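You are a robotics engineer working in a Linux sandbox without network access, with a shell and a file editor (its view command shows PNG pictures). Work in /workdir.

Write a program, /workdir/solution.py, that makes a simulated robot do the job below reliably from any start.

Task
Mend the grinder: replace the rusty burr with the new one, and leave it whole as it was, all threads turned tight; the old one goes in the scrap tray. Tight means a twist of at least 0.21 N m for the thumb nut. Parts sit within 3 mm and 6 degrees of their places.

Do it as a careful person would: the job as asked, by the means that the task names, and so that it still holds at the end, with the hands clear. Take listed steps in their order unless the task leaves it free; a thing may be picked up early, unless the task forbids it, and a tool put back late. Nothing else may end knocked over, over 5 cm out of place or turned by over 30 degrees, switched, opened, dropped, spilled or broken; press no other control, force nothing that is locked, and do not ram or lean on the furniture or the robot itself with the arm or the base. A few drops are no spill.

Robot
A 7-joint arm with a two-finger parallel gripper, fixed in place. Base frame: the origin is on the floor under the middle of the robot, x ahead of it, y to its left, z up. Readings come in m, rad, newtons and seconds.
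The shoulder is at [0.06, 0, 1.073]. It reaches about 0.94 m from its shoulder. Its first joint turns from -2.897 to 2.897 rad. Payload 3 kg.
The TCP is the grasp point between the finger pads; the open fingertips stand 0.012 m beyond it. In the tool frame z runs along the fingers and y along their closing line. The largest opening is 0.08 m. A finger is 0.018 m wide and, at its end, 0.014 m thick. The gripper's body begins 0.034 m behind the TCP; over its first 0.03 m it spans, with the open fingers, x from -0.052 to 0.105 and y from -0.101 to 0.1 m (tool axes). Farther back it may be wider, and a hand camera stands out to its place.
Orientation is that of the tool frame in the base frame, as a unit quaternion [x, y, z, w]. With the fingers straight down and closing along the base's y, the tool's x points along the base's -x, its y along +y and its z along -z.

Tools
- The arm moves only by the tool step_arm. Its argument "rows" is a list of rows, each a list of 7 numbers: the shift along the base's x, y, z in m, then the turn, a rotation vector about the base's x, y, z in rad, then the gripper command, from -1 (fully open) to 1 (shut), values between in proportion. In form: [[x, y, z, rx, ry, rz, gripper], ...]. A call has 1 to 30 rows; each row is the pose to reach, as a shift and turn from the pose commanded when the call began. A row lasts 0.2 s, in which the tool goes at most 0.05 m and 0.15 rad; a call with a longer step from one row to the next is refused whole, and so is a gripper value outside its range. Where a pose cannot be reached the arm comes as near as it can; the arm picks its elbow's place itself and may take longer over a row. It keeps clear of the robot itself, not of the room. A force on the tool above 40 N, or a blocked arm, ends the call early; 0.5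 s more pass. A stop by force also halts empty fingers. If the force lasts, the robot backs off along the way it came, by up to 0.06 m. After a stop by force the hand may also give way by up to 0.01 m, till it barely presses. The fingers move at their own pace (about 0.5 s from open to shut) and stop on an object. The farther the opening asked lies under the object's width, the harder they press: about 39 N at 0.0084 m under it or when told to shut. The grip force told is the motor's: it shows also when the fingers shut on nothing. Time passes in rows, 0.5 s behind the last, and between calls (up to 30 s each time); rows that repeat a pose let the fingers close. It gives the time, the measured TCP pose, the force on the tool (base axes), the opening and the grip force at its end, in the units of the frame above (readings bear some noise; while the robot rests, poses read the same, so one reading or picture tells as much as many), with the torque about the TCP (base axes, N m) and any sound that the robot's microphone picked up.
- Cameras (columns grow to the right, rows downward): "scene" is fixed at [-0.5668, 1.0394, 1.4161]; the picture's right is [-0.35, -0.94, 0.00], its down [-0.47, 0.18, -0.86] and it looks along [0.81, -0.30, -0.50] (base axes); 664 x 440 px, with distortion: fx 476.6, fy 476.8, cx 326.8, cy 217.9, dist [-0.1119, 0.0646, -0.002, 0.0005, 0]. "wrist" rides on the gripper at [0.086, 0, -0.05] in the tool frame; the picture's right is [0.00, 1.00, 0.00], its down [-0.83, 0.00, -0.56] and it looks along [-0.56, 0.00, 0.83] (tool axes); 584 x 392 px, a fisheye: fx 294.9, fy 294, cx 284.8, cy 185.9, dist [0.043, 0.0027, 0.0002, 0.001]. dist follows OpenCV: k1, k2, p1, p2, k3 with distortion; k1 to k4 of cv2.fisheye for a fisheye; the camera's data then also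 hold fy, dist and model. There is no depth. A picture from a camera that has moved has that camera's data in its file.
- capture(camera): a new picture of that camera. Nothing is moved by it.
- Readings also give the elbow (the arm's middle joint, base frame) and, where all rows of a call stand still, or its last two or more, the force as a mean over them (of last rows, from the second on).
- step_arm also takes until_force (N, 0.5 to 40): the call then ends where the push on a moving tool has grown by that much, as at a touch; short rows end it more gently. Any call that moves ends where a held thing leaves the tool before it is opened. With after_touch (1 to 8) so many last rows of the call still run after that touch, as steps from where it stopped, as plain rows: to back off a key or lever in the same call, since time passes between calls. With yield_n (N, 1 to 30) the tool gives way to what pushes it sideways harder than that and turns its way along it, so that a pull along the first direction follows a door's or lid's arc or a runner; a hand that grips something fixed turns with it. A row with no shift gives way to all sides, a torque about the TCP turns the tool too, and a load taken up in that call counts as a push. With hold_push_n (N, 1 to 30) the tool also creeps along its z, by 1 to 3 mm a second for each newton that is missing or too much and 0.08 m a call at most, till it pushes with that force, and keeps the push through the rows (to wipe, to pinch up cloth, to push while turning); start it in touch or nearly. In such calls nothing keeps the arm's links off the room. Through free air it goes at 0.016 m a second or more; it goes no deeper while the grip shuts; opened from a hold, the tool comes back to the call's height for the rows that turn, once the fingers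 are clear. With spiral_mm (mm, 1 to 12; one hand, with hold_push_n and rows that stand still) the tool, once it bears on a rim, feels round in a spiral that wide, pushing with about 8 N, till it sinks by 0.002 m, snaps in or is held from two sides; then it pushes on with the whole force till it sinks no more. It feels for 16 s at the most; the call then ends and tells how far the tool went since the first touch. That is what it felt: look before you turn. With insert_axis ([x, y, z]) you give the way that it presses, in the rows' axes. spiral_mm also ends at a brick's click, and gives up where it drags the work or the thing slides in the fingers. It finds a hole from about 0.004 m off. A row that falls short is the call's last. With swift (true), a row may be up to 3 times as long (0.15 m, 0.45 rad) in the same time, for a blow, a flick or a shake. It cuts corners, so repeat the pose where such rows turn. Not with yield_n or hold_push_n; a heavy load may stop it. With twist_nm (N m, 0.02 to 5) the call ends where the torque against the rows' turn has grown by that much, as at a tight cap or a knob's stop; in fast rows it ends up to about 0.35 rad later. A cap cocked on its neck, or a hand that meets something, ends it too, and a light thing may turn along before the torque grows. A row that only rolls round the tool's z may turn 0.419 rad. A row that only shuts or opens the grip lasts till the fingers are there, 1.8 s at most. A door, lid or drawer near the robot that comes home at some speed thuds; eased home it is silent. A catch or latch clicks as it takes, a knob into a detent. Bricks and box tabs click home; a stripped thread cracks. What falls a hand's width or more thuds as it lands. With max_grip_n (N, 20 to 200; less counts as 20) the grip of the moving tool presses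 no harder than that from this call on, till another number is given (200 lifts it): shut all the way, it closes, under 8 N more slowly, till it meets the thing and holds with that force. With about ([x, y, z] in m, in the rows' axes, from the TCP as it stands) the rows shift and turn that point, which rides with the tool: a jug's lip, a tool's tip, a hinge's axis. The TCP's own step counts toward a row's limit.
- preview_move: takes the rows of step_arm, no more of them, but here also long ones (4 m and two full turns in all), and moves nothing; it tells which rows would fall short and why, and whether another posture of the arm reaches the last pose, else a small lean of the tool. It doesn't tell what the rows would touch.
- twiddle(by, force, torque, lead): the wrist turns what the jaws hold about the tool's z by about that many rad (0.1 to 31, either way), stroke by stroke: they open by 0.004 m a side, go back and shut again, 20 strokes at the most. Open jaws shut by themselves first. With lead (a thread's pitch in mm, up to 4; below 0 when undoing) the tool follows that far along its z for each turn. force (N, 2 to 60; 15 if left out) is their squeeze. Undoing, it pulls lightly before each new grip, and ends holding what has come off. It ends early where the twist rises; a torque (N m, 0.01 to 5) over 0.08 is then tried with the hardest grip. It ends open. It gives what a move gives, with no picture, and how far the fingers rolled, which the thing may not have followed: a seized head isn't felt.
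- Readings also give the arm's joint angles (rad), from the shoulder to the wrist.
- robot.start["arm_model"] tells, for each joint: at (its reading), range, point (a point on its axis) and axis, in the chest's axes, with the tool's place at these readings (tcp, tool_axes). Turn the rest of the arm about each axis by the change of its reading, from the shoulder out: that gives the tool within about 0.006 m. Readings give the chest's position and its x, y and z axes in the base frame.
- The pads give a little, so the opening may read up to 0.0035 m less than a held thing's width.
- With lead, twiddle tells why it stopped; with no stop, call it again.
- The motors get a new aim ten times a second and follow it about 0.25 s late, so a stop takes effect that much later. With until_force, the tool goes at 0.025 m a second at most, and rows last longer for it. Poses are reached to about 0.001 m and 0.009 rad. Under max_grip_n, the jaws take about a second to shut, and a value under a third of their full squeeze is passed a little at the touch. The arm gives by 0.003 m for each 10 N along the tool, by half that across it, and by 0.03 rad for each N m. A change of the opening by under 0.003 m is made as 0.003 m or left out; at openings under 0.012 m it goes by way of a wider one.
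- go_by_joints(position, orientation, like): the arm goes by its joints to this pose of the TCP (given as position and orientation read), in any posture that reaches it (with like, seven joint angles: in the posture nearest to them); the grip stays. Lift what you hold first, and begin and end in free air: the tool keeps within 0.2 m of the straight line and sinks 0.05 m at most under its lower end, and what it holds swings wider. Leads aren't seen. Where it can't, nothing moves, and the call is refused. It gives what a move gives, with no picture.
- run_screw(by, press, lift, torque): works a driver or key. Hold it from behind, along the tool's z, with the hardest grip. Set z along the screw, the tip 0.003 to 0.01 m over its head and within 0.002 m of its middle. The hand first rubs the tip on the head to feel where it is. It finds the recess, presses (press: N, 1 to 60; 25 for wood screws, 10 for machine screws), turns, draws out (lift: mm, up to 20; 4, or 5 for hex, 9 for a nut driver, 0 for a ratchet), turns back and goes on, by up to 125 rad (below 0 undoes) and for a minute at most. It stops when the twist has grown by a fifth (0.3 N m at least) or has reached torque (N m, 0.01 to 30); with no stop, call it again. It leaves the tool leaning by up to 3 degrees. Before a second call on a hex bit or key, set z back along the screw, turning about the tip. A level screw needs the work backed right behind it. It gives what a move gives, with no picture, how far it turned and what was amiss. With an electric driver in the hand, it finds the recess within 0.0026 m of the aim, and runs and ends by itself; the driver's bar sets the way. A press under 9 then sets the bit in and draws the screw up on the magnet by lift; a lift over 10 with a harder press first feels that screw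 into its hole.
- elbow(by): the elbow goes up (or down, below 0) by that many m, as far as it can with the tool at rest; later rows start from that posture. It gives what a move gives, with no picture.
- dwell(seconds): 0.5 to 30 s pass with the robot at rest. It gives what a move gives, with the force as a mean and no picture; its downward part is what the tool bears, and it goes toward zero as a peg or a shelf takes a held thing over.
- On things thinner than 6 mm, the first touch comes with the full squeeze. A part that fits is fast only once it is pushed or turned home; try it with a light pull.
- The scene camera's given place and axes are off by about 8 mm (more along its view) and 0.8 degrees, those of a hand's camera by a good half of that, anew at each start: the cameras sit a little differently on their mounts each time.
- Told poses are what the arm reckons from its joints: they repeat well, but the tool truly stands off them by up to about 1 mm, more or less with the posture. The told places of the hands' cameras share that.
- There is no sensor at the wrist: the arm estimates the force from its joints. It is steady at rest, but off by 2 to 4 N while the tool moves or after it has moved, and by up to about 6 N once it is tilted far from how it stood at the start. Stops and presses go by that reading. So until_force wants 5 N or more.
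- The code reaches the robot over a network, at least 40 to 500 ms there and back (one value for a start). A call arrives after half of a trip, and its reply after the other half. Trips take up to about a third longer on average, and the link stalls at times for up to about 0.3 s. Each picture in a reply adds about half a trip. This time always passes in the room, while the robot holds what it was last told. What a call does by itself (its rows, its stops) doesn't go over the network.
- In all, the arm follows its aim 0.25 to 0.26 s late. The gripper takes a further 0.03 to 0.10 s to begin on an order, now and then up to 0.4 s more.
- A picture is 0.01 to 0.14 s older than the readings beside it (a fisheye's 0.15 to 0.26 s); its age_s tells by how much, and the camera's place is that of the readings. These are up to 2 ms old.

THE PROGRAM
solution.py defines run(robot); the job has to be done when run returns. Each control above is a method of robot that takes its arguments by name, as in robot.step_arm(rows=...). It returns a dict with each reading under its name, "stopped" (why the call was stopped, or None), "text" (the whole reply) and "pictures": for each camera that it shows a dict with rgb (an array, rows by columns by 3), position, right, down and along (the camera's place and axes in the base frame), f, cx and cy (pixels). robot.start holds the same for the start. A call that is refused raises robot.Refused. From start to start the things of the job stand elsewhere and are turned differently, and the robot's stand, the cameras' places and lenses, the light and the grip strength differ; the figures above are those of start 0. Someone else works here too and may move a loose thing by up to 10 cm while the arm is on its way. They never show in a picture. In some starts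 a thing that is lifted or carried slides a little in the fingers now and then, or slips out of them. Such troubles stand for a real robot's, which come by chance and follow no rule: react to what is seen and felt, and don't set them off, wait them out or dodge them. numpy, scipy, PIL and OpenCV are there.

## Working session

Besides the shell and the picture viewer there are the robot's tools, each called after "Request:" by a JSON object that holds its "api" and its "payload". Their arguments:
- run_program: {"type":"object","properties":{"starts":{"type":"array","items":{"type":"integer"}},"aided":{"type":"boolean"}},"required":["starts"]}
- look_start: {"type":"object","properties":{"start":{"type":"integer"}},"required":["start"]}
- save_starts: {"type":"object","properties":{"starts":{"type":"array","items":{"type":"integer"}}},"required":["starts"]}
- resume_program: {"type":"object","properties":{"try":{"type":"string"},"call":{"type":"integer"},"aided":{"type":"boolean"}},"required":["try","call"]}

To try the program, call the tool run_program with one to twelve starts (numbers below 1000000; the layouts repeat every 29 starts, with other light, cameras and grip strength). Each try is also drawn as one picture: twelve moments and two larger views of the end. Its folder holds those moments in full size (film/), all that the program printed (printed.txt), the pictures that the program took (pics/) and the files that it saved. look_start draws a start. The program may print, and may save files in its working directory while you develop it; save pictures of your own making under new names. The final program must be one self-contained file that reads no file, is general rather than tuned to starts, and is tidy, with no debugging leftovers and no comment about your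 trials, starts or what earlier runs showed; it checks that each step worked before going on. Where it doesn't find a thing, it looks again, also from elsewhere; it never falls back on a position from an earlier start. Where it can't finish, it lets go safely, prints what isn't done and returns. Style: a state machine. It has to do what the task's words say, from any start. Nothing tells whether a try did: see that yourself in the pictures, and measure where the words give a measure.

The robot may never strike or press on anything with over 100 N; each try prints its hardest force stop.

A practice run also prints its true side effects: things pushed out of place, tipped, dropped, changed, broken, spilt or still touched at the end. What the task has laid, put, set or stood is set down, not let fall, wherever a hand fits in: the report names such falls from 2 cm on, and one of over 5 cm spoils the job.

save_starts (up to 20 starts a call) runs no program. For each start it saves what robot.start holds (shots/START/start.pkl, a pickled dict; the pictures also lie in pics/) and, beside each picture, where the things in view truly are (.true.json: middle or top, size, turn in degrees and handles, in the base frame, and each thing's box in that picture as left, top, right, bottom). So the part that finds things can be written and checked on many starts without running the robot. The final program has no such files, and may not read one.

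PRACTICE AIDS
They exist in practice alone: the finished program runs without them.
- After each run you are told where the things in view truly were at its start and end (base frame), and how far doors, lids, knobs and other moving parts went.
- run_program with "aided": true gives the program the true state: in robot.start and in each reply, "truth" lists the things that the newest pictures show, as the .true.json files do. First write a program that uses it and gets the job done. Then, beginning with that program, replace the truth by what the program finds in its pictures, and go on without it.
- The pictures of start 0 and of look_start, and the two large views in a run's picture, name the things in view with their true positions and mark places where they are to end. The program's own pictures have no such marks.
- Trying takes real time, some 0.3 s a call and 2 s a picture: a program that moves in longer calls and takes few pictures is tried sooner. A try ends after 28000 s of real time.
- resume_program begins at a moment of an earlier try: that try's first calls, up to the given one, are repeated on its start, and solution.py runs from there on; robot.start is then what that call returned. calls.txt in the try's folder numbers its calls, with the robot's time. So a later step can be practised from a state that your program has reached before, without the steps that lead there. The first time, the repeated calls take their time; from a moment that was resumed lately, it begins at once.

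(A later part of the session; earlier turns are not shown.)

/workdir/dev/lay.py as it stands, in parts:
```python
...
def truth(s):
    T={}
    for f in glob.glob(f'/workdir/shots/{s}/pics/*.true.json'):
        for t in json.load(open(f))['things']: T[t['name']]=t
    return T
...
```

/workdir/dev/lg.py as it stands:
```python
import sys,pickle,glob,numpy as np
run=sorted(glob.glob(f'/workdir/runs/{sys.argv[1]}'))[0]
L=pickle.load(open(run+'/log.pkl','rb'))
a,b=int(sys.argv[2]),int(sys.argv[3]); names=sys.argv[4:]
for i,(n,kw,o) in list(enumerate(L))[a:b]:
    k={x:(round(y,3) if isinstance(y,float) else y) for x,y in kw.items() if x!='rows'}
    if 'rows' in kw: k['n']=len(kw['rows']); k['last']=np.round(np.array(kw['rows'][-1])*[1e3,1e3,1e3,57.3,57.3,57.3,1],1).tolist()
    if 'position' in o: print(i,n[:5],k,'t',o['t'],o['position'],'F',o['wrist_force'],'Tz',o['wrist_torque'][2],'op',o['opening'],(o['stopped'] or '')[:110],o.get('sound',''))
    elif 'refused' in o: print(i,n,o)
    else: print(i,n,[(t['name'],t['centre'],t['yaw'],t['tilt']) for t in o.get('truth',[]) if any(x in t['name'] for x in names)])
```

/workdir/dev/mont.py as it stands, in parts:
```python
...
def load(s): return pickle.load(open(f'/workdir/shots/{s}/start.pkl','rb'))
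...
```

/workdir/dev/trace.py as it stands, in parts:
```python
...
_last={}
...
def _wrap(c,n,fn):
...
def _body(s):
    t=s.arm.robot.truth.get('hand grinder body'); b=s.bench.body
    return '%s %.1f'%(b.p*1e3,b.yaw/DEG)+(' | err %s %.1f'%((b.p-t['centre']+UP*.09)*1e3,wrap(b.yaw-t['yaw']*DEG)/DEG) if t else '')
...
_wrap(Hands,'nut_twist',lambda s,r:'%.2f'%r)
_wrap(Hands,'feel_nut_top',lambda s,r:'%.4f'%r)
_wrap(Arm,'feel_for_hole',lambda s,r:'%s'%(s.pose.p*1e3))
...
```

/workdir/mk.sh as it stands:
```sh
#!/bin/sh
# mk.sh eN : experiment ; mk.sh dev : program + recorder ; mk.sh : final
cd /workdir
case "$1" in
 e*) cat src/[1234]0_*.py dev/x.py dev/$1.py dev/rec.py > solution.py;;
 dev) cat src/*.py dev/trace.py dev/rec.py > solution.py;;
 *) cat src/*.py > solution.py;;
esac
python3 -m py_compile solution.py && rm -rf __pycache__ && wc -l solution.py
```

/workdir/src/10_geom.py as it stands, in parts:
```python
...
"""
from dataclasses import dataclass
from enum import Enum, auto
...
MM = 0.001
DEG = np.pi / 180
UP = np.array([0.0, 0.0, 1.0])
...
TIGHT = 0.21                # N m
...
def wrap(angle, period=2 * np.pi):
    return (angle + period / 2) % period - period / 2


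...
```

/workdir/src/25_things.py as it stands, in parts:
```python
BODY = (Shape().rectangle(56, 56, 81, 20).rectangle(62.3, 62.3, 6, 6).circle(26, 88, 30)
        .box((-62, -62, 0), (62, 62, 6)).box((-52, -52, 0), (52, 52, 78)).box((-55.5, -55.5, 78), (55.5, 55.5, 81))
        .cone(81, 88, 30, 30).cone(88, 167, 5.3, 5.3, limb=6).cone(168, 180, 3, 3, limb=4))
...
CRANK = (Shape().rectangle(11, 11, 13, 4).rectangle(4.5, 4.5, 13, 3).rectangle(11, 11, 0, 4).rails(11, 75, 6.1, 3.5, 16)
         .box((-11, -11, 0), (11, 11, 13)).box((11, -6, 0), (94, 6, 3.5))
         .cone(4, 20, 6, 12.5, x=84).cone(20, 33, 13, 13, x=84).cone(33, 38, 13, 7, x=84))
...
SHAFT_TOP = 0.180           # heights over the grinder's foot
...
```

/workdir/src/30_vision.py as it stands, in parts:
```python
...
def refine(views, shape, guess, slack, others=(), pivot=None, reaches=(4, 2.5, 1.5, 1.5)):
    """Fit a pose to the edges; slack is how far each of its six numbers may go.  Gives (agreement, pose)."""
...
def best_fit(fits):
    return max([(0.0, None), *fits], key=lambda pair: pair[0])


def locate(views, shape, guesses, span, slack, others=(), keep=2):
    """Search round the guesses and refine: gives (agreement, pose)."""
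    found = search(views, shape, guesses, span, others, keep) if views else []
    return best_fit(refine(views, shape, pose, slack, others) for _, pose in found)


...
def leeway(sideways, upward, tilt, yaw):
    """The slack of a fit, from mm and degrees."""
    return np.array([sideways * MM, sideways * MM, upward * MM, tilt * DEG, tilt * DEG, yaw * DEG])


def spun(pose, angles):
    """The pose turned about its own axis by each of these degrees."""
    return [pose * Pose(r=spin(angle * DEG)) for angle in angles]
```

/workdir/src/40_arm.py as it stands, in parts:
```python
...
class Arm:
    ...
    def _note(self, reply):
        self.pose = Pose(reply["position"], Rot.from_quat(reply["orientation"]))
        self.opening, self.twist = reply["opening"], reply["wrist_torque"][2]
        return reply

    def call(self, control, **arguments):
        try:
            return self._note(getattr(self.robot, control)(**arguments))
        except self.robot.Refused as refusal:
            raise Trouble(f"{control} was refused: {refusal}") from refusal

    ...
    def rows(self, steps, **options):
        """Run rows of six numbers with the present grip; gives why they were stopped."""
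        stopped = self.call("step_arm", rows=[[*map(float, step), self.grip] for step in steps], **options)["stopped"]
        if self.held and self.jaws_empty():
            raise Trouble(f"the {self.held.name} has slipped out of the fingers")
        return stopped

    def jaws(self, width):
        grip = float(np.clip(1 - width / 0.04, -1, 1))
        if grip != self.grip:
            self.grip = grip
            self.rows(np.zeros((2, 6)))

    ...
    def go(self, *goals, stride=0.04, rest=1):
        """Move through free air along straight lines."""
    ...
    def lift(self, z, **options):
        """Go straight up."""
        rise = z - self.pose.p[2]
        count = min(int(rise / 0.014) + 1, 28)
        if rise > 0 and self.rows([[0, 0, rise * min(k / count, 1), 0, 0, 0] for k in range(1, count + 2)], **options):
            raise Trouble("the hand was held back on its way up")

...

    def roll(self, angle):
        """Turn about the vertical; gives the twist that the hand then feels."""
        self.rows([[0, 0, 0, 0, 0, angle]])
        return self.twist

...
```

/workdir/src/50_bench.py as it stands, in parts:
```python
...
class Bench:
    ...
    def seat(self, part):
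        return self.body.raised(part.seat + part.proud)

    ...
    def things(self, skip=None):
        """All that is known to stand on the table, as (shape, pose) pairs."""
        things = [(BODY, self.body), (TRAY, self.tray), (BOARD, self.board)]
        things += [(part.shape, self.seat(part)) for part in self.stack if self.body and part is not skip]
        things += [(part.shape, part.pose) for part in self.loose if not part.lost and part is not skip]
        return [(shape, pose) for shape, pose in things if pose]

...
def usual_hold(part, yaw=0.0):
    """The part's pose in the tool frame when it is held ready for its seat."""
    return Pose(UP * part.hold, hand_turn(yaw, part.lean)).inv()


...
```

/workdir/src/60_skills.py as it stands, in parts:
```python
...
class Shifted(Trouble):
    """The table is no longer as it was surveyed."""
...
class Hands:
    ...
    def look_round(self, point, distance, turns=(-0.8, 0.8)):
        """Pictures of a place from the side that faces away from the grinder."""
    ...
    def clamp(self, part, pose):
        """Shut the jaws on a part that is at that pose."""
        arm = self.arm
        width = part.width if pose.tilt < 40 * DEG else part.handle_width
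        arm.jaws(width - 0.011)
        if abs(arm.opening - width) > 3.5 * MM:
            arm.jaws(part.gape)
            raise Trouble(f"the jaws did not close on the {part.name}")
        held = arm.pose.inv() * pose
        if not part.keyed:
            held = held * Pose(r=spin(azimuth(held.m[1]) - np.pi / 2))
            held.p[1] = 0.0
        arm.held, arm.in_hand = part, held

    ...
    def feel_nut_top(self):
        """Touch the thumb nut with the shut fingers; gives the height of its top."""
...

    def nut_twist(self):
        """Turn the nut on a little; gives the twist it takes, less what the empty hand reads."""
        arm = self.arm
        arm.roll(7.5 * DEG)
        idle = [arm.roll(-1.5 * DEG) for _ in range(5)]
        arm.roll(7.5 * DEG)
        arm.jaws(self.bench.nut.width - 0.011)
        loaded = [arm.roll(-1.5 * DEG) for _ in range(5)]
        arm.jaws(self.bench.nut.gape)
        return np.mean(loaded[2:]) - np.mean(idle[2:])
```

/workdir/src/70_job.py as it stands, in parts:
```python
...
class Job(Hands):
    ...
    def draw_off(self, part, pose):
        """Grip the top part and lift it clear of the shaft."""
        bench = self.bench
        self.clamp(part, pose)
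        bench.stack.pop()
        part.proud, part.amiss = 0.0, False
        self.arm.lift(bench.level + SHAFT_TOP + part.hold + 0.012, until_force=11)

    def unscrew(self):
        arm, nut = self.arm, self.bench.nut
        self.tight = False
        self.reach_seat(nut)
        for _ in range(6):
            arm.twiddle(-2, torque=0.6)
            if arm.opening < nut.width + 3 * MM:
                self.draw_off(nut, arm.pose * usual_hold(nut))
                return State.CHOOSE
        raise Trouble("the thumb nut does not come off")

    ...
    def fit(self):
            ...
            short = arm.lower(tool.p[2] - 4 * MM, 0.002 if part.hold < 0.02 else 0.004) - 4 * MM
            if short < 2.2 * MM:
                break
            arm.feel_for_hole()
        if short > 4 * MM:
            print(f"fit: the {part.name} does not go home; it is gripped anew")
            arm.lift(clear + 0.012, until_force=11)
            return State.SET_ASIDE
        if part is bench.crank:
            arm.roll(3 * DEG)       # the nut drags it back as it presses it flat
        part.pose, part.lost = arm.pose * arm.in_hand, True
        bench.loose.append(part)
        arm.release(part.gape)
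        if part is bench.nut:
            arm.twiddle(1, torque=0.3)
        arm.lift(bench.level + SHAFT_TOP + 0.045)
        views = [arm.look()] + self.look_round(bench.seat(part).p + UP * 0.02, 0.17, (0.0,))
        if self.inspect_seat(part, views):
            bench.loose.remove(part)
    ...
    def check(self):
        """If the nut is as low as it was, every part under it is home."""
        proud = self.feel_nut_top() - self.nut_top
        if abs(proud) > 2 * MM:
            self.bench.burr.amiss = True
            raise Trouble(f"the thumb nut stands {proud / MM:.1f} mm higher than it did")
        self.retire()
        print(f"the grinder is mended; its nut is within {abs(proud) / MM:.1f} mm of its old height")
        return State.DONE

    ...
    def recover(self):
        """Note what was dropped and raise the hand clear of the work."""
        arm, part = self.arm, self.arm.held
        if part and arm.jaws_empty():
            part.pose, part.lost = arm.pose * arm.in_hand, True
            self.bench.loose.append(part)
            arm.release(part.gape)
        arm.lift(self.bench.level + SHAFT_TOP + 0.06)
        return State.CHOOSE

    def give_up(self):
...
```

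```bash
cd /workdir && python3 - <<'E'
import pickle,numpy as np
L=pickle.load(open('runs/023_start29/log.pkl','rb'))
for i in (41,44,45,46,47,49,51,54): 
    o=L[i][2]; print(i,o.get('text')[:900],'\n')
print(np.round(np.array(L[51][1]['rows']),3))
E
python3 dev/lg.py 023_start37 204 222; python3 dev/lg.py 023_start37 308 314;  python3 dev/lg.py 023_start37 400 404
```

```text
41 t: 81.9
position: [0.4017, 0.5233, 0.9503]
orientation: [0.775, -0.632, 0.0, 0.0]
wrist_force: [0.3, -1.1, 0.9]
mean force: [0.32, -0.83, 0.85]
wrist_torque: [-0.04, -0.02, -0.12]
opening: 0.046
finger_force: 0.1
joint angles: [0.923, 0.363, 0.073, 1.902, -0.035, 0.878, -0.759]
elbow: [0.1689, 0.1538, 1.3389]
joints allow a turn about the tool's z of: [2.967, -3.491]
chest position: [0.0001, 0.0001, 1.0731]
chest axes: [[1.0, 0.0, 0.0], [0.0, 1.0, 0.0], [0.0, 0.0, 1.0]] 

44 t: 85.7
position: [0.4021, 0.5236, 0.9034]
orientation: [0.776, -0.631, 0.0, 0.0]
wrist_force: [-0.1, 1.0, 1.0]
wrist_torque: [-0.26, 0.13, 0.06]
opening: 0.046
finger_force: 0.0
joint angles: [0.955, 0.436, 0.04, 1.923, -0.024, 0.784, -0.766]
elbow: [0.1778, 0.172, 1.324]
joints allow a turn about the tool's z of: [3.491, -3.491]
chest position: [0.0001, 0.0001, 1.0731]
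chest axes: [[1.0, 0.0, 0.0], [0.0, 1.0, 0.0], [0.0, 0.0, 1.0]] 

45 t: 137.7
position: [0.4016, 0.5233, 0.9052]
orientation: [0.627, 0.779, 0.0, 0.004]
wrist_force: [0.3, 0.9, -0.4]
mean force: [0.21, 0.84, -0.43]
wrist_torque: [-0.3, 0.01, -0.07]
opening: 0.0424
finger_force: 0.1
joint angles: [0.204, 0.637, 0.874, 1.892, -0.627, 0.909, -3.541]
elbow: [0.2731, 0.1088, 1.296]
chest position: [0.0001, 0.0001, 1.0731]
chest axes: [[1.0, 0.0, 0.0], [0.0, 1.0, 0.0], [0.0, 0.0, 1.0]]
fingers rolled: -12.566
strokes: 5 

46 t: 198.2
position: [0.4016, 0.523, 0.9065]
orientation: [0.629, 0.778, 0.004, 0.004]
wrist_force: [0.7, 1.0, -0.1]
mean force: [0.59, 0.96, -0.07]
wrist_torque: [-0.21, 0.01, -0.31]
opening: 0.0432
finger_force: 0.0
joint angles: [0.134, 0.686, 0.962, 1.888, -0.71, 0.942, -3.487]
elbow: [0.286, 0.099, 1.2869]
chest position: [0.0001, 0.0001, 1.0731]
chest axes: [[1.0, 0.0, 0.0], [0.0, 1.0, 0.0], [0.0, 0.0, 1.0]]
fingers rolled: -12.566
strokes: 5 

47 t: 256.0
position: [0.4012, 0.5231, 0.9139]
orientation: [0.626, 0.78, 0.004, 0.002]
wrist_force: [-0.2, 0.6, -0.5]
wrist_torque: [-0.29, 0.01, -0.13]
opening: 0.0268
finger_force: 21.8
joint angles: [0.103, 0.696, 1.004, 1.887, -0.728, 0.963, -3.485]
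elbow: [0.288, 0.0928, 1.2868]
chest position: [0.0001, 0.0001, 1.0731]
chest axes: [[1.0, 0.0, 0.0], [0.0, 1.0, 0.0], [0.0, 0.0, 1.0]]
fingers rolled: -12.566
strokes: 5
stopped: it has come off its thread and is still held 

49 t: 258.6
position: [0.4012, 0.5229, 0.9265]
orientation: [0.626, 0.78, 0.004, 0.002]
wrist_force: [0.5, 0.8, -1.9]
wrist_torque: [-0.2, 0.04, -0.1]
opening: 0.0268
finger_force: 43.7
joint angles: [0.089, 0.679, 1.023, 1.885, -0.709, 0.983, -3.496]
elbow: [0.2851, 0.0911, 1.292]
joints allow a turn about the tool's z of: [6.109, -0.349]
chest position: [0.0001, 0.0001, 1.0731]
chest axes: [[1.0, 0.0, 0.0], [0.0, 1.0, 0.0], [0.0, 0.0, 1.0]] 

51 t: 261.4
position: [0.3471, 0.5216, 0.9277]
orientation: [0.399, 0.917, 0.001, 0.004]
wrist_force: [0.0, -1.1, -0.3]
wrist_torque: [0.08, -0.04, -0.04]
opening: 0.0268
finger_force: 43.7
joint angles: [-0.106, 1.573, 1.703, 1.929, -1.532, 1.7, -3.639]
elbow: [0.3829, 0.0478, 1.0831]
out of reach, approached as far as the arm can: row 6 (row 6: joint 7 at its end (1 is at the shoulder); short by 0.01 m and 0.087 rad)
joints allow a turn about the tool's z of: [5.76, 0.0]
chest position: [0.0001, 0.0001, 1.0731]
chest axes: [[1.0, -0.0001, 0.0], [0.0001, 1.0, 0.0], [0.0, 0.0, 1.0]] 

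54 t: 264.6
position: [0.3469, 0.5217, 0.926]
orientation: [0.399, 0.917, 0.002, 0.003]
wrist_force: [0.4, 0.7, 0.3]
wrist_torque: [-0.34, 0.07, 0.12]
opening: 0.0268
finger_force: 43.7
joint angles: [-0.112, 1.559, 1.691, 1.93, -1.524, 1.681, -3.641]
elbow: [0.3831, 0.0461, 1.0871]
out of reach, approached as far as the arm can: row 2 (row 2: joint 7 at its end (1 is at the shoulder); short by 0.012 m and 0.122 rad)
joints allow a turn about the tool's z of: [5.76, 0.0]
chest position: [0.0001, 0.0001, 1.0731]
chest axes: [[1.0, 0.0, 0.0], [0.0, 1.0, 0.0], [0.0, 0.0, 1.0]] 

[[ 0.000e+00  0.000e+00  2.000e-03  0.000e+00  0.000e+00 -0.000e+00
   6.000e-01]
 [-1.300e-02 -0.000e+00  2.000e-03 -1.000e-03  0.000e+00  1.250e-01
   6.000e-01]
 [-2.600e-02 -1.000e-03  2.000e-03 -3.000e-03  0.000e+00  2.510e-01
   6.000e-01]
 [-3.800e-02 -1.000e-03  2.000e-03 -4.000e-03  1.000e-03  3.760e-01
   6.000e-01]
 [-5.100e-02 -1.000e-03  2.000e-03 -5.000e-03  1.000e-03  5.010e-01
   6.000e-01]
 [-6.400e-02 -1.000e-03 -1.000e-03 -6.000e-03  1.000e-03  6.260e-01
   6.000e-01]
 [-7.700e-02 -2.000e-03 -1.200e-02 -7.000e-03  2.000e-03  7.520e-01
   6.000e-01]
 [-9.000e-02 -2.000e-03 -2.800e-02 -7.000e-03  2.000e-03  8.770e-01
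   6.000e-01]
 [-1.020e-01 -2.000e-03 -3.000e-02 -8.000e-03  3.000e-03  1.002e+00
   6.000e-01]
 [-1.090e-01 -2.000e-03 -5.400e-02 -8.000e-03  3.000e-03  1.065e+00
   6.000e-01]
 [-1.150e-01 -2.000e-03 -7.700e-02 -8.000e-03  3.000e-03  1.128e+00
   6.000e-01]
 [-1.280e-01 -3.000e-03 -9.700e-02 -9.000e-03  3.000e-03  1.253e+00
   6.000e-01]
 [-1.340e-01 -3.000e-03 -1.230e-01 -9.000e-03  3.000e-03  1.315e+00
   6.000e-01]
 [-1.410e-01 -3.000e-03 -1.480e-01 -9.000e-03  4.000e-03  1.378e+00
   6.000e-01]
 [-1.410e-01 -3.000e-03 -1.740e-01 -9.000e-03  4.000e-03  1.378e+00
   6.000e-01]
 [-1.410e-01 -3.000e-03 -1.740e-01 -9.000e-03  4.000e-03  1.378e+00
   6.000e-01]
 [-1.410e-01 -3.000e-03 -1.740e-01 -9.000e-03  4.000e-03  1.378e+00
   6.000e-01]]
204 step_ {'until_force': 7, 'n': 9, 'last': [0.0, 0.0, -17.5, 0.0, 0.0, 0.0, 0.6]} t 621.4 [0.6493, 0.5286, 0.9078] F [-1.6, -2.3, 5.1] Tz 0.17 op 0.0268  
205 step_ {'n': 2, 'last': [0.0, 0.0, 0.0, 0.0, 0.0, 0.0, -0.1]} t 623.3 [0.6494, 0.5286, 0.9078] F [0.6, -0.8, -0.7] Tz 0.16 op 0.0458  
206 twidd {'by': 6.283, 'lead': 1.0, 'force': 25, 'torque': 0.3} t 652.3 [0.6492, 0.5289, 0.9076] F [-1.8, -1.5, -0.8] Tz -0.05 op 0.0418  
207 step_ {'n': 4, 'last': [0.0, 0.0, 36.8, 0.0, 0.0, 0.0, -0.0]} t 654.0 [0.6493, 0.5289, 0.9439] F [-0.4, -1.0, -0.4] Tz -0.07 op 0.0418  
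208 capture []
209 step_ {'n': 2, 'last': [0.0, 0.0, 0.0, 0.0, 0.0, 0.0, -1.0]} t 655.8 [0.6493, 0.5289, 0.9436] F [-0.3, -1.0, -0.4] Tz -0.08 op 0.0799  
210 step_ {'n': 9, 'last': [-3.0, -54.3, 122.3, -0.2, -0.8, 0.1, -1.0]} t 658.5 [0.6464, 0.4739, 1.0663] F [-0.9, -1.2, -0.1] Tz 0.02 op 0.0799  
211 capture []
212 step_ {'n': 2, 'last': [0.0, 0.0, 0.0, 0.0, 0.0, 0.0, -0.1]} t 660.6 [0.6465, 0.4739, 1.066] F [-1.0, -1.2, 0.0] Tz 0.0 op 0.046  
213 step_ {'n': 8, 'last': [2.7, 54.7, -116.6, 0.1, 0.2, 0.1, -0.1]} t 663.0 [0.6487, 0.529, 0.9492] F [-0.2, -1.6, 0.5] Tz 0.0 op 0.046  
214 capture []
215 step_ {'n': 3, 'last': [0.3, -0.8, -17.6, -0.1, -0.4, -0.0, -0.1]} t 665.0 [0.6496, 0.5285, 0.9318] F [0.5, -0.7, -0.8] Tz 0.02 op 0.046  
216 step_ {'n': 2, 'last': [-0.5, -0.2, -0.2, -0.1, 0.1, -0.0, -0.1]} t 666.3 [0.6487, 0.5285, 0.9316] F [0.3, -0.8, -1.0] Tz -0.01 op 0.046  
217 step_ {'until_force': 7, 'n': 5, 'last': [0.0, 0.0, -25.0, 0.0, 0.0, 0.0, -0.1]} t 668.1 [0.6489, 0.5279, 0.9064] F [-0.2, -0.8, -0.3] Tz 0.03 op 0.046  
218 twidd {'by': 12.566, 'lead': 1.0, 'force': 25, 'torque': 0.3} t 719.1 [0.6493, 0.5282, 0.9053] F [0.4, -1.8, 0.3] Tz 0.04 op 0.0418  
219 twidd {'by': 12.566, 'lead': 1.0, 'force': 25, 'torque': 0.3} t 770.4 [0.6492, 0.5284, 0.9033] F [-0.3, -1.1, -0.5] Tz 0.09 op 0.0418  
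220 twidd {'by': 12.566, 'lead': 1.0, 'force': 25, 'torque': 0.3} t 806.9 [0.649, 0.5287, 0.9045] F [-0.4, -0.9, -0.2] Tz -0.01 op 0.0418 the twist at the wrist rose to the torque asked for 
221 step_ {'n': 1, 'last': [0.0, 0.0, 0.0, 0.0, 0.0, 7.5, -0.0]} t 808.0 [0.6489, 0.5289, 0.9046] F [0.5, -1.1, 0.2] Tz 0.0 op 0.0418  
308 step_ {'n': 3, 'last': [0.2, -0.2, -20.0, 0.1, 0.2, 0.1, -0.1]} t 905.0 [0.6491, 0.5276, 0.9294] F [-0.3, -1.9, 0.8] Tz 0.12 op 0.0458  
309 step_ {'n': 2, 'last': [-0.0, 0.5, 0.2, 0.1, 0.2, 0.1, -0.1]} t 906.2 [0.6491, 0.5288, 0.9294] F [-0.3, -1.9, 0.8] Tz 0.05 op 0.0458  
310 step_ {'n': 2, 'last': [-0.0, -0.5, 0.2, 0.1, -0.3, -0.3, -0.1]} t 907.4 [0.6489, 0.5283, 0.93] F [-1.4, -1.3, 0.5] Tz 0.05 op 0.0458  
311 step_ {'until_force': 7, 'n': 6, 'last': [0.0, 0.0, -27.6, 0.0, 0.0, 0.0, -0.1]} t 909.4 [0.6494, 0.5278, 0.9023] F [-1.0, -1.8, 1.3] Tz 0.09 op 0.0458  
312 twidd {'by': 12.566, 'lead': 1.0, 'force': 25, 'torque': 0.3} t 922.4 [0.6494, 0.5286, 0.9021] F [0.5, -1.0, -0.5] Tz -0.03 op 0.0429 the twist at the wrist rose to the torque asked for 
313 step_ {'n': 1, 'last': [0.0, 0.0, 0.0, 0.0, 0.0, 7.5, -0.1]} t 923.4 [0.6494, 0.5287, 0.9023] F [0.6, -0.1, -0.9] Tz -0.03 op 0.0429  
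400 step_ {'n': 3, 'last': [-0.2, -0.2, -20.0, 0.0, 0.2, 0.2, -0.1]} t 1019.4 [0.649, 0.5277, 0.9301] F [0.8, -1.0, -0.5] Tz 0.16 op 0.0458  
401 step_ {'until_force': 7, 'n': 6, 'last': [0.0, 0.0, -27.7, 0.0, 0.0, 0.0, -0.1]} t 1021.3 [0.6488, 0.5275, 0.9022] F [1.5, -1.1, -0.2] Tz 0.18 op 0.0458  
402 twidd {'by': 12.566, 'lead': 1.0, 'force': 25, 'torque': 0.3} t 1049.7 [0.6464, 0.5299, 0.9016] F [0.4, -0.5, 0.7] Tz -0.04 op 0.0433 the twist at the wrist rose to the torque asked for 
403 step_ {'n': 1, 'last': [0.0, 0.0, 0.0, 0.0, 0.0, 7.5, -0.1]} t 1050.7 [0.6462, 0.5302, 0.9018] F [0.4, -1.6, 0.9] Tz -0.06 op 0.0433  
```

```bash
cd /workdir && python3 - <<'E'
import pickle,numpy as np
L=pickle.load(open('runs/023_start37/log.pkl','rb'))
for i,(n,kw,o) in enumerate(L):
    if n=='twiddle':
        print(i,round(kw['by'],1),o['t'],o['position'],o['joint angles'],o.get('fingers rolled'),o.get('strokes'),o['stopped'],o.get('sound'), o['wrist_torque'])
print(L[220][2].keys())
print([ (i,o['wrist_torque'][2]) for i,(n,kw,o) in enumerate(L) if 221<=i<=250])
print([ (i,o['wrist_torque'][2]) for i,(n,kw,o) in enumerate(L) if 313<=i<=370])
print([ (i,o['wrist_torque'][2]) for i,(n,kw,o) in enumerate(L) if 403<=i<=417])
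for i in (211,214,307,399): print(i,[(t['name'],t['centre'],t['yaw'],t['tilt']) for t in L[i][2]['truth'] if t['name'] in('thumb nut','grinder crank','hand grinder body')])
print(L[399][2]['truth'])
E
ls runs/023_start37
```

```text
48 -12.6 160.2 [0.6499, 0.5282, 0.9048] [0.632, 1.035, 0.195, 0.895, -0.185, 1.215, -0.742] -12.566 6 None None [0.23, 0.17, 0.08]
49 -12.6 224.2 [0.6498, 0.5286, 0.9068] [0.641, 1.026, 0.182, 0.904, -0.18, 1.21, -0.75] -12.566 6 None None [0.32, 0.01, 0.06]
50 -12.6 289.8 [0.6497, 0.5284, 0.9084] [0.637, 1.028, 0.188, 0.897, -0.183, 1.218, -0.77] -12.566 6 None None [0.02, -0.07, 0.14]
51 -12.6 309.7 [0.6491, 0.5288, 0.9139] [0.489, 1.073, 0.504, 0.88, -0.473, 1.267, -3.0] -2.147 3 it has come off its thread and is still held None [0.2, -0.02, 0.13]
206 6.3 652.3 [0.6492, 0.5289, 0.9076] [0.714, 1.049, 0.03, 0.845, -0.016, 1.255, -0.78] 6.283 4 None None [0.14, -0.2, -0.05]
218 12.6 719.1 [0.6493, 0.5282, 0.9053] [0.632, 1.04, 0.201, 0.883, -0.188, 1.23, -0.716] 12.566 6 None None [0.26, 0.04, 0.04]
219 12.6 770.4 [0.6492, 0.5284, 0.9033] [0.613, 1.031, 0.236, 0.911, -0.227, 1.206, -0.686] 12.566 6 None None [0.09, 0.13, 0.09]
220 12.6 806.9 [0.649, 0.5287, 0.9045] [0.557, 1.063, 0.354, 0.878, -0.333, 1.243, -1.499] 6.266 5 the twist at the wrist rose to the torque asked for None [0.17, -0.04, -0.01]
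312 12.6 922.4 [0.6494, 0.5286, 0.9021] [0.628, 1.044, 0.204, 0.885, -0.187, 1.222, -0.492] 0.017 2 the twist at the wrist rose to the torque asked for None [0.11, 0.01, -0.03]
402 12.6 1049.7 [0.6464, 0.5299, 0.9016] [0.644, 1.037, 0.18, 0.897, -0.166, 1.218, -0.321] 3.159 4 the twist at the wrist rose to the torque asked for None [0.06, 0.2, -0.04]
dict_keys(['stopped', 'text', 't', 'position', 'orientation', 'wrist_force', 'mean force', 'wrist_torque', 'opening', 'finger_force', 'joint angles', 'elbow', 'chest position', 'chest axes', 'fingers rolled', 'strokes', 'truth', 'pictures'])
[(221, 0.0), (222, 0.0), (223, 0.02), (224, 0.06), (225, 0.06), (226, 0.01), (227, -0.05), (228, -0.08), (229, 0.14), (230, 0.05), (231, 0.05), (232, 0.05), (233, 0.23), (234, -0.02), (235, -0.02), (236, 0.0), (237, 0.02), (238, 0.03), (239, 0.05), (240, -0.01), (241, -0.11), (242, -0.15), (243, 0.06), (244, 0.01), (245, 0.01), (246, -0.01), (247, 0.27), (248, -0.03), (249, 0.01), (250, 0.03)]
[(313, -0.03), (314, -0.05), (315, -0.1), (316, -0.09), (317, -0.05), (318, -0.04), (319, -0.11), (320, -0.16), (321, 0.05), (322, -0.07), (323, -0.18), (324, 0.0), (325, 0.21), (326, -0.14), (327, -0.05), (328, 0.0), (329, -0.01), (330, -0.01), (331, 0.02), (332, 0.03), (333, 0.04), (334, 0.17), (335, -0.11), (336, 0.08), (337, 0.06), (338, 0.21), (339, 0.34), (340, 0.04), (341, -0.03), (342, -0.02), (343, -0.01), (344, 0.01), (345, 0.05), (346, 0.08), (347, 0.05), (348, 0.15), (349, 0.24), (350, 0.1), (351, 0.14), (352, 0.17), (353, 0.4), (354, 0.06), (355, 0.04), (356, 0.0), (357, -0.01), (358, -0.08), (359, -0.07), (360, -0.04), (361, 0.02), (362, -0.12), (363, 0.2), (364, 0.12), (365, 0.08), (366, 0.12), (367, 0.33), (368, 0.06), (369, 0.08), (370, 0.08)]
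[(403, -0.06), (404, -0.01), (405, 0.01), (406, 0.01), (407, 0.0), (408, 0.0), (409, 0.0), (410, -0.19), (411, -0.04), (412, 0.4), (413, 0.52), (414, 0.41), (415, 0.52), (416, 0.04), (417, 0.04)]
211 [('hand grinder body', [0.649, 0.529, 0.81], -89.0, 0), ('grinder crank', [0.649, 0.485, 0.893], -89.0, 6), ('thumb nut', [0.649, 0.529, 0.903], -167.0, 0)]
214 [('hand grinder body', [0.649, 0.529, 0.81], -89.0, 0), ('grinder crank', [0.649, 0.485, 0.893], -89.0, 6), ('thumb nut', [0.649, 0.529, 0.903], -167.0, 0)]
307 [('hand grinder body', [0.649, 0.529, 0.81], -89.0, 0), ('grinder crank', [0.646, 0.487, 0.895], -93.0, 0), ('thumb nut', [0.649, 0.529, 0.898], 179.0, 0)]
399 [('hand grinder body', [0.649, 0.529, 0.81], -89.0, 0), ('grinder crank', [0.646, 0.487, 0.895], -93.0, 0), ('thumb nut', [0.649, 0.529, 0.898], 178.0, 0)]
[{'name': 'hand grinder body', 'centre': [0.649, 0.529, 0.81], 'size': [0.125, 0.125, 0.18], 'yaw': -89.0, 'tilt': 0, 'foot_top_z': [0.72, 0.9]}, {'name': 'new burr', 'centre': [0.649, 0.529, 0.819], 'size': [0.03, 0.029, 0.03], 'yaw': 175.0, 'tilt': 0, 'foot_top_z': [0.804, 0.834]}, {'name': 'ring burr', 'centre': [0.649, 0.529, 0.82], 'size': [0.05, 0.05, 0.032], 'yaw': -90.0, 'tilt': 0, 'foot_top_z': [0.804, 0.836]}, {'name': 'bean hopper', 'centre': [0.649, 0.529, 0.852], 'size': [0.096, 0.096, 0.048], 'yaw': -90.0, 'tilt': 0, 'foot_top_z': [0.828, 0.876]}, {'name': 'grinder crank', 'centre': [0.646, 0.487, 0.895], 'size': [0.108, 0.026, 0.038], 'yaw': -93.0, 'tilt': 0, 'foot_top_z': [0.876, 0.914]}, {'name': 'thumb nut', 'centre': [0.649, 0.529, 0.898], 'size': [0.028, 0.028, 0.018], 'yaw': 178.0, 'tilt': 0, 'foot_top_z': [0.889, 0.907]}, {'name': 'rusty burr', 'centre': [0.429, 0.439, 0.739], 'size': [0.03, 0.029, 0.03], 'yaw': -78.0, 'tilt':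 0, 'foot_top_z': [0.724, 0.754]}, {'name': 'mill scrap', 'top': [0.433, 0.44, 0.724], 'size': [0.124, 0.094], 'yaw': -31.0}, {'name': 'scrap tray', 'centre': [0.433, 0.44, 0.734], 'size': [0.13, 0.1, 0.028], 'yaw': -31.0, 'tilt': 0, 'foot_top_z': [0.72, 0.748]}, {'name': 'leaflet', 'centre': [0.509, 0.902, 0.853], 'size': [0.42, 0.193, 0.265], 'yaw': -54.0, 'tilt': 0, 'foot_top_z': [0.72, 0.985]}]
calls.txt
film
film.png
log.pkl
pics
printed.txt
solution.py
trace.txt
```

```bash
cd /workdir && python3 - <<'E'
import re
def sub(f,a,b):
    s=open(f).read(); assert s.count(a)==1,(f,a,s.count(a)); open(f,'w').write(s.replace(a,b))
sub('src/40_arm.py','''        self.opening, self.twist = reply["opening"], reply["wrist_torque"][2]
''','''        self.opening, self.twist, self.wrist = reply["opening"], reply["wrist_torque"][2], reply["joint angles"][6]
''')
s=open('src/40_arm.py').read()
i=s.index('    def roll(self')
s=s[:i]+'''    def roll(self, angle, step=0.14, **options):
        """Turn about the vertical."""
        count = min(int(abs(angle) / step) + 1, 30)
        self.rows([[0, 0, 0, 0, 0, angle * k / count] for k in range(1, count + 1)], **options)

    def raise_elbow(self):
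        with suppress(Trouble):
            self.call("elbow", by=0.2)

    def twiddle(self, turns, **options):
        """Screw (or, below 0, unscrew) what stands between the jaws and unwind the wrist; gives why it stopped."""
        self.held, wrist = None, self.wrist
        reply = self.call("twiddle", by=2 * np.pi * turns, lead=float(np.sign(turns)), force=25, **options)
        holding = reply["finger_force"] > 10
        self.grip = float(np.clip(1 - (self.opening - SQUEEZE * holding) / 0.04, -1, 1))
        if abs(self.wrist - wrist) > 0.3:
            self.roll(self.wrist - wrist)
        return reply["stopped"] or ""
'''
open('src/40_arm.py','w').write(s)
sub('src/10_geom.py','from dataclasses','from contextlib import suppress\nfrom dataclasses')
sub('src/10_geom.py','LENS = ','SQUEEZE = 0.011             # how far under a thing\'s width the jaws are sent\nLENS = ')
sub('src/60_skills.py','arm.jaws(width - 0.011)','arm.jaws(width - SQUEEZE)')
s=open('src/60_skills.py').read()
i=s.index('    def nut_twist(self')
s=s[:i]+'''    def nut_twist(self):
        """Turn the nut on slowly until it resists firmly; gives by how much the twist falls as it is let go."""
        arm, nut, idle = self.arm, self.bench.nut, self.arm.twist
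        arm.jaws(nut.width - SQUEEZE)
        arm.roll(-20 * DEG, 0.7 * DEG, twist_nm=float(np.clip(1.8 * TIGHT + idle - arm.twist, 0.05, 0.6)))
        loaded = arm.twist
        arm.jaws(nut.gape)
        return loaded - arm.twist

    def crank_skew(self):
        """How far the crank is turned against the body."""
        bench, crank = self.bench, self.bench.crank
        views = self.look_round(bench.seat(crank)([0.02, 0, 0]), 0.17)
        upper = [(part.shape, bench.seat(part)) for part in bench.stack[2:]]
        fit, body = locate(views, BODY, spun(bench.body, (0, -3, 3)), 12 * MM, leeway(3, 0, 0, 3), upper)
        if fit < 0.25:
            raise Shifted("the grinder is not where it was")
        bench.body = body
        _, pose = best_fit(refine(views, CRANK, guess, leeway(0.5, 0.5, 0.5, 3), bench.things(crank), pivot=0 * UP)
                           for guess in spun(bench.seat(crank), (-7, -3.5, 0, 3.5)))
        return wrap(pose.yaw - body.yaw)
'''
open('src/60_skills.py','w').write(s)
sub('src/70_job.py','''        if part is bench.crank:
            arm.roll(3 * DEG)       # the nut drags it back as it presses it flat
''','')
sub('src/70_job.py','''                self.draw_off(nut, arm.pose * usual_hold(nut))
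''','''                self.draw_off(nut, arm.pose * usual_hold(nut))
                arm.raise_elbow()
''')
sub('src/70_job.py','''        proud = self.feel_nut_top() - self.nut_top
''','''        self.crank_skew()
        proud = self.feel_nut_top() - self.nut_top
''')
sub('src/70_job.py','''        arm.lift(self.bench.level + SHAFT_TOP + 0.06)
''','''        arm.lift(self.bench.level + SHAFT_TOP + 0.06)
        arm.raise_elbow()
''')
sub('dev/trace.py',"_wrap(Hands,'feel_nut_top'","_wrap(Hands,'crank_skew',lambda s,r:'%.1f fit %.2f body %.2f '%(r/DEG,_last['best_fit'][0],_last['locate'][0])+_body(s)+' true %s'%[s.arm.robot.truth.get(n,{}).get('yaw') for n in('hand grinder body','grinder crank')])\n_wrap(Hands,'feel_nut_top'")
E
cat > dev/ed.py <<'E'
def sub(f,a,b):
    f='/workdir/'+f; s=open(f).read(); assert s.count(a)==1,(f,a,s.count(a)); open(f,'w').write(s.replace(a,b))
def between(f,a,b,new):
    f='/workdir/'+f; s=open(f).read(); i=s.index(a); j=s.index(b,i+1) if b else len(s); open(f,'w').write(s[:i]+new+s[j:])
E
./mk.sh dev
```

```text
1608 solution.py
```

Request:
{"api": "run_program", "payload": {"starts": [29,38,25,17], "aided": true}}

```text
start 29: the program ran to its end; ended at 1963 s after 707 calls; force stops 0; side effects: none; picture: runs/024_start29/film.png
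truly, at the start (base frame, m): hand grinder body middle [0.402, 0.523, 0.81], turned -11.0 degrees; new burr middle [0.46, 0.409, 0.735], turned 167.0 degrees; ring burr middle [0.402, 0.523, 0.82], turned -11.0 degrees; bean hopper middle [0.402, 0.523, 0.852], turned -11.0 degrees; grinder crank middle [0.444, 0.515, 0.895], turned -11.0 degrees; thumb nut middle [0.402, 0.523, 0.898], turned -11.0 degrees; rusty burr middle [0.402, 0.523, 0.819], turned -11.0 degrees; mill scrap top [0.237, 0.693, 0.724], turned -72.0 degrees
truly, at the end (base frame, m): hand grinder body middle [0.404, 0.524, 0.81], turned -22.0 degrees; new burr middle [0.404, 0.524, 0.819], turned 54.0 degrees; ring burr middle [0.403, 0.524, 0.82], turned -19.0 degrees; bean hopper middle [0.404, 0.524, 0.852], turned -23.0 degrees; grinder crank middle [0.443, 0.504, 0.895], turned -27.0 degrees; thumb nut middle [0.404, 0.524, 0.898], turned -99.0 degrees; rusty burr middle [0.234, 0.692, 0.739], turned 9.0 degrees; mill scrap top [0.237, 0.693, 0.724], turned -72.0 degrees
take_off: the ring burr has slipped out of the fingers
tighten: the thumb nut takes only 0.08 N m
tighten: the thumb nut takes only -0.09 N m
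tighten: the thumb nut takes only 0.22 N m
tighten: the thumb nut takes only -0.14 N m
tighten: the thumb nut takes only 0.11 N m
tighten: the thumb nut takes only -0.01 N m
tighten: the thumb nut takes only -0.08 N m
tighten: the thumb nut takes only 0.10 N m
tighten: the thumb nut takes only 0.05 N m
tighten: the thumb nut takes only -0.07 N m
tighten: the thumb nut takes only -0.27 N m
tighten: the thumb nut takes only 0.07 N m
tighten: the thumb nut takes only 0.15 N m
tighten: the thumb nut takes only -0.07 N m
tighten: the thumb nut takes only 0.23 N m
tighten: the thumb nut takes only 0.20 N m
not done: tighten the thumb nut

start 38: the program ran to its end; ended at 1008 s after 324 calls; force stops 1, the hardest at 103 N; side effects: mill nut is still touched; picture: runs/024_start38/film.png
truly, at the start (base frame, m): hand grinder body middle [0.708, 0.041, 0.81], turned -46.0 degrees; new burr middle [0.54, -0.222, 0.739], turned 95.0 degrees; ring burr middle [0.708, 0.041, 0.82], turned -46.0 degrees; bean hopper middle [0.708, 0.041, 0.852], turned -46.0 degrees; grinder crank middle [0.738, 0.01, 0.895], turned -46.0 degrees; thumb nut middle [0.708, 0.041, 0.898], turned -46.0 degrees; mill scrap top [0.638, 0.247, 0.724], turned -87.0 degrees
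truly, at the end (base frame, m): hand grinder body middle [0.69, 0.053, 0.81], turned 106.0 degrees; new burr middle [0.54, -0.222, 0.739], turned 95.0 degrees; ring burr middle [0.69, 0.052, 0.82], turned 105.0 degrees; bean hopper middle [0.69, 0.053, 0.852], turned 103.0 degrees; grinder crank middle [0.678, 0.096, 0.892], turned 106.0 degrees; thumb nut middle [0.488, -0.13, 1.099], turned 129.0 degrees; mill scrap top [0.638, 0.247, 0.724], turned -87.0 degrees; grinder parts board middle [0.702, -0.239, 0.73], turned -88.0 degrees
unscrew: the thumb nut does not come off
set_aside: the arm did not arrive (stopped in row 19: the force on the tool passed its limit at 103 N (the readings are from after the stop); the commanded pose is now the measured one)
set_aside: there is no room for the hand
set_aside: there is no room for the hand
set_aside: there is no room for the hand
set_aside: there is no room for the hand
set_aside: there is no room for the hand
set_aside: there is no room for the hand
set_aside: there is no room for the hand
set_aside: there is no room for the hand
set_aside: there is no room for the hand
set_aside: there is no room for the hand
set_aside: there is no room for the hand
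set_aside: there is no room for the hand
set_aside: there is no room for the hand
set_aside: there is no room for the hand
set_aside: there is no room for the hand
give up: there is no room for the hand
not done: fit the new burr, fit the ring burr, fit the hopper, fit the crank, fit the thumb nut, put the rusty burr in the scrap tray, tighten the thumb nut

start 25: the program ran to its end; ended at 582 s after 130 calls; force stops 16, the hardest at 147 N; side effects: mill crank is still touched; mill nut is still touched; picture: runs/024_start25/film.png
truly, at the start (base frame, m): hand grinder body middle [0.272, 0.659, 0.81], turned -37.0 degrees; new burr middle [0.131, 0.712, 0.735], turned 108.0 degrees; ring burr middle [0.272, 0.659, 0.82], turned -37.0 degrees; bean hopper middle [0.272, 0.659, 0.852], turned -37.0 degrees; grinder crank middle [0.306, 0.633, 0.895], turned -37.0 degrees; thumb nut middle [0.272, 0.659, 0.898], turned -37.0 degrees; mill scrap top [0.024, 0.775, 0.724], turned -39.0 degrees; grinder parts board middle [0.537, 0.541, 0.73], turned -18.0 degrees
truly, at the end (base frame, m): hand grinder body middle [0.159, 0.426, 1.008], turned -47.0 degrees; new burr middle [0.131, 0.712, 0.735], turned 108.0 degrees; ring burr middle [0.16, 0.425, 1.018], turned -49.0 degrees; bean hopper middle [0.161, 0.429, 1.05], turned -50.0 degrees; grinder crank middle [0.191, 0.401, 1.093], turned -45.0 degrees; thumb nut middle [0.161, 0.432, 1.101], turned 61.0 degrees; rusty burr middle [0.16, 0.427, 1.017], turned -45.0 degrees; mill scrap top [0.024, 0.775, 0.724], turned -39.0 degrees
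he force on the tool passed its limit at 52 N (the readings are from after the stop); the commanded pose is now the measured one)
set_aside: the arm did not arrive (stopped in row 3: the force on the tool passed its limit at 118 N (the readings are from after the stop); the commanded pose is now the measured one)
set_aside: the arm did not arrive (stopped in row 4: the force on the tool passed its limit at 50 N (the readings are from after the stop); the commanded pose is now the measured one)
set_aside: the arm did not arrive (stopped in row 4: the force on the tool passed its limit at 147 N (the readings are from after the stop); the commanded pose is now the measured one)
set_aside: the arm did not arrive (stopped in row 3: the force on the tool passed its limit at 111 N (the readings are from after the stop); the commanded pose is now the measured one)
set_aside: the arm did not arrive (stopped in row 4: the force on the tool passed its limit at 54 N (the readings are from after the stop); the commanded pose is now the measured one)
set_aside: the arm did not arrive (stopped in row 3: the force on the tool passed its limit at 80 N (the readings are from after the stop); the commanded pose is now the measured one)
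set_aside: the arm did not arrive (stopped in row 3: the force on the tool passed its limit at 108 N (the readings are from after the stop); the commanded pose is now the measured one)
set_aside: the arm did not arrive (stopped in row 3: the force on the tool passed its limit at 134 N (the readings are from after the stop); the commanded pose is now the measured one)
set_aside: the arm did not arrive (stopped in row 4: the force on the tool passed its limit at 83 N (the readings are from after the stop); the commanded pose is now the measured one)
set_aside: the arm did not arrive (stopped in row 3: the force on the tool passed its limit at 108 N (the readings are from after the stop); the commanded pose is now the measured one)
set_aside: the arm did not arrive (stopped in row 3: the force on the tool passed its limit at 80 N (the readings are from after the stop); the commanded pose is now the measured one)
give up: the arm did not arrive (stopped in row 3: the force on the tool passed its limit at 127 N (the readings are from after the stop); the commanded pose is now the measured one)
not done: fit the new burr, fit the ring burr, fit the hopper, fit the crank, fit the thumb nut, put the rusty burr in the scrap tray, tighten the thumb nut

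start 17: the program ran to its end; ended at 2015 s after 691 calls; force stops 0; side effects: none; picture: runs/024_start17/film.png
truly, at the start (base frame, m): hand grinder body middle [0.305, 0.615, 0.81], turned -31.0 degrees; new burr middle [0.521, 0.561, 0.743], turned -139.0 degrees; ring burr middle [0.305, 0.615, 0.82], turned -31.0 degrees; bean hopper middle [0.305, 0.615, 0.852], turned -31.0 degrees; grinder crank middle [0.342, 0.593, 0.895], turned -31.0 degrees; thumb nut middle [0.305, 0.615, 0.898], turned -31.0 degrees; rusty burr middle [0.305, 0.615, 0.819], turned -31.0 degrees; mill scrap top [0.224, 0.783, 0.724], turned -54.0 degrees
truly, at the end (base frame, m): hand grinder body middle [0.305, 0.613, 0.81], turned -36.0 degrees; new burr middle [0.305, 0.613, 0.819], turned -149.0 degrees; ring burr middle [0.304, 0.613, 0.82], turned -26.0 degrees; bean hopper middle [0.305, 0.613, 0.852], turned -36.0 degrees; grinder crank middle [0.337, 0.585, 0.895], turned -42.0 degrees; thumb nut middle [0.305, 0.613, 0.898], turned -62.0 degrees; rusty burr middle [0.221, 0.783, 0.739], turned -62.0 degrees; mill scrap top [0.224, 0.783, 0.724], turned -54.0 degrees
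take_off: the rusty burr has slipped out of the fingers
tighten: the thumb nut takes only -0.20 N m
tighten: the thumb nut takes only 0.06 N m
tighten: the thumb nut takes only 0.03 N m
tighten: the thumb nut takes only 0.08 N m
tighten: the thumb nut takes only -0.09 N m
tighten: the thumb nut takes only 0.11 N m
tighten: the thumb nut takes only 0.12 N m
tighten: the thumb nut takes only 0.13 N m
tighten: the thumb nut takes only 0.25 N m
tighten: the thumb nut takes only 0.17 N m
tighten: the thumb nut takes only 0.02 N m
tighten: the thumb nut takes only 0.13 N m
tighten: the thumb nut takes only 0.07 N m
tighten: the thumb nut takes only -0.05 N m
tighten: the thumb nut takes only 0.20 N m
tighten: the thumb nut takes only 0.08 N m
not done: tighten the thumb nut
```

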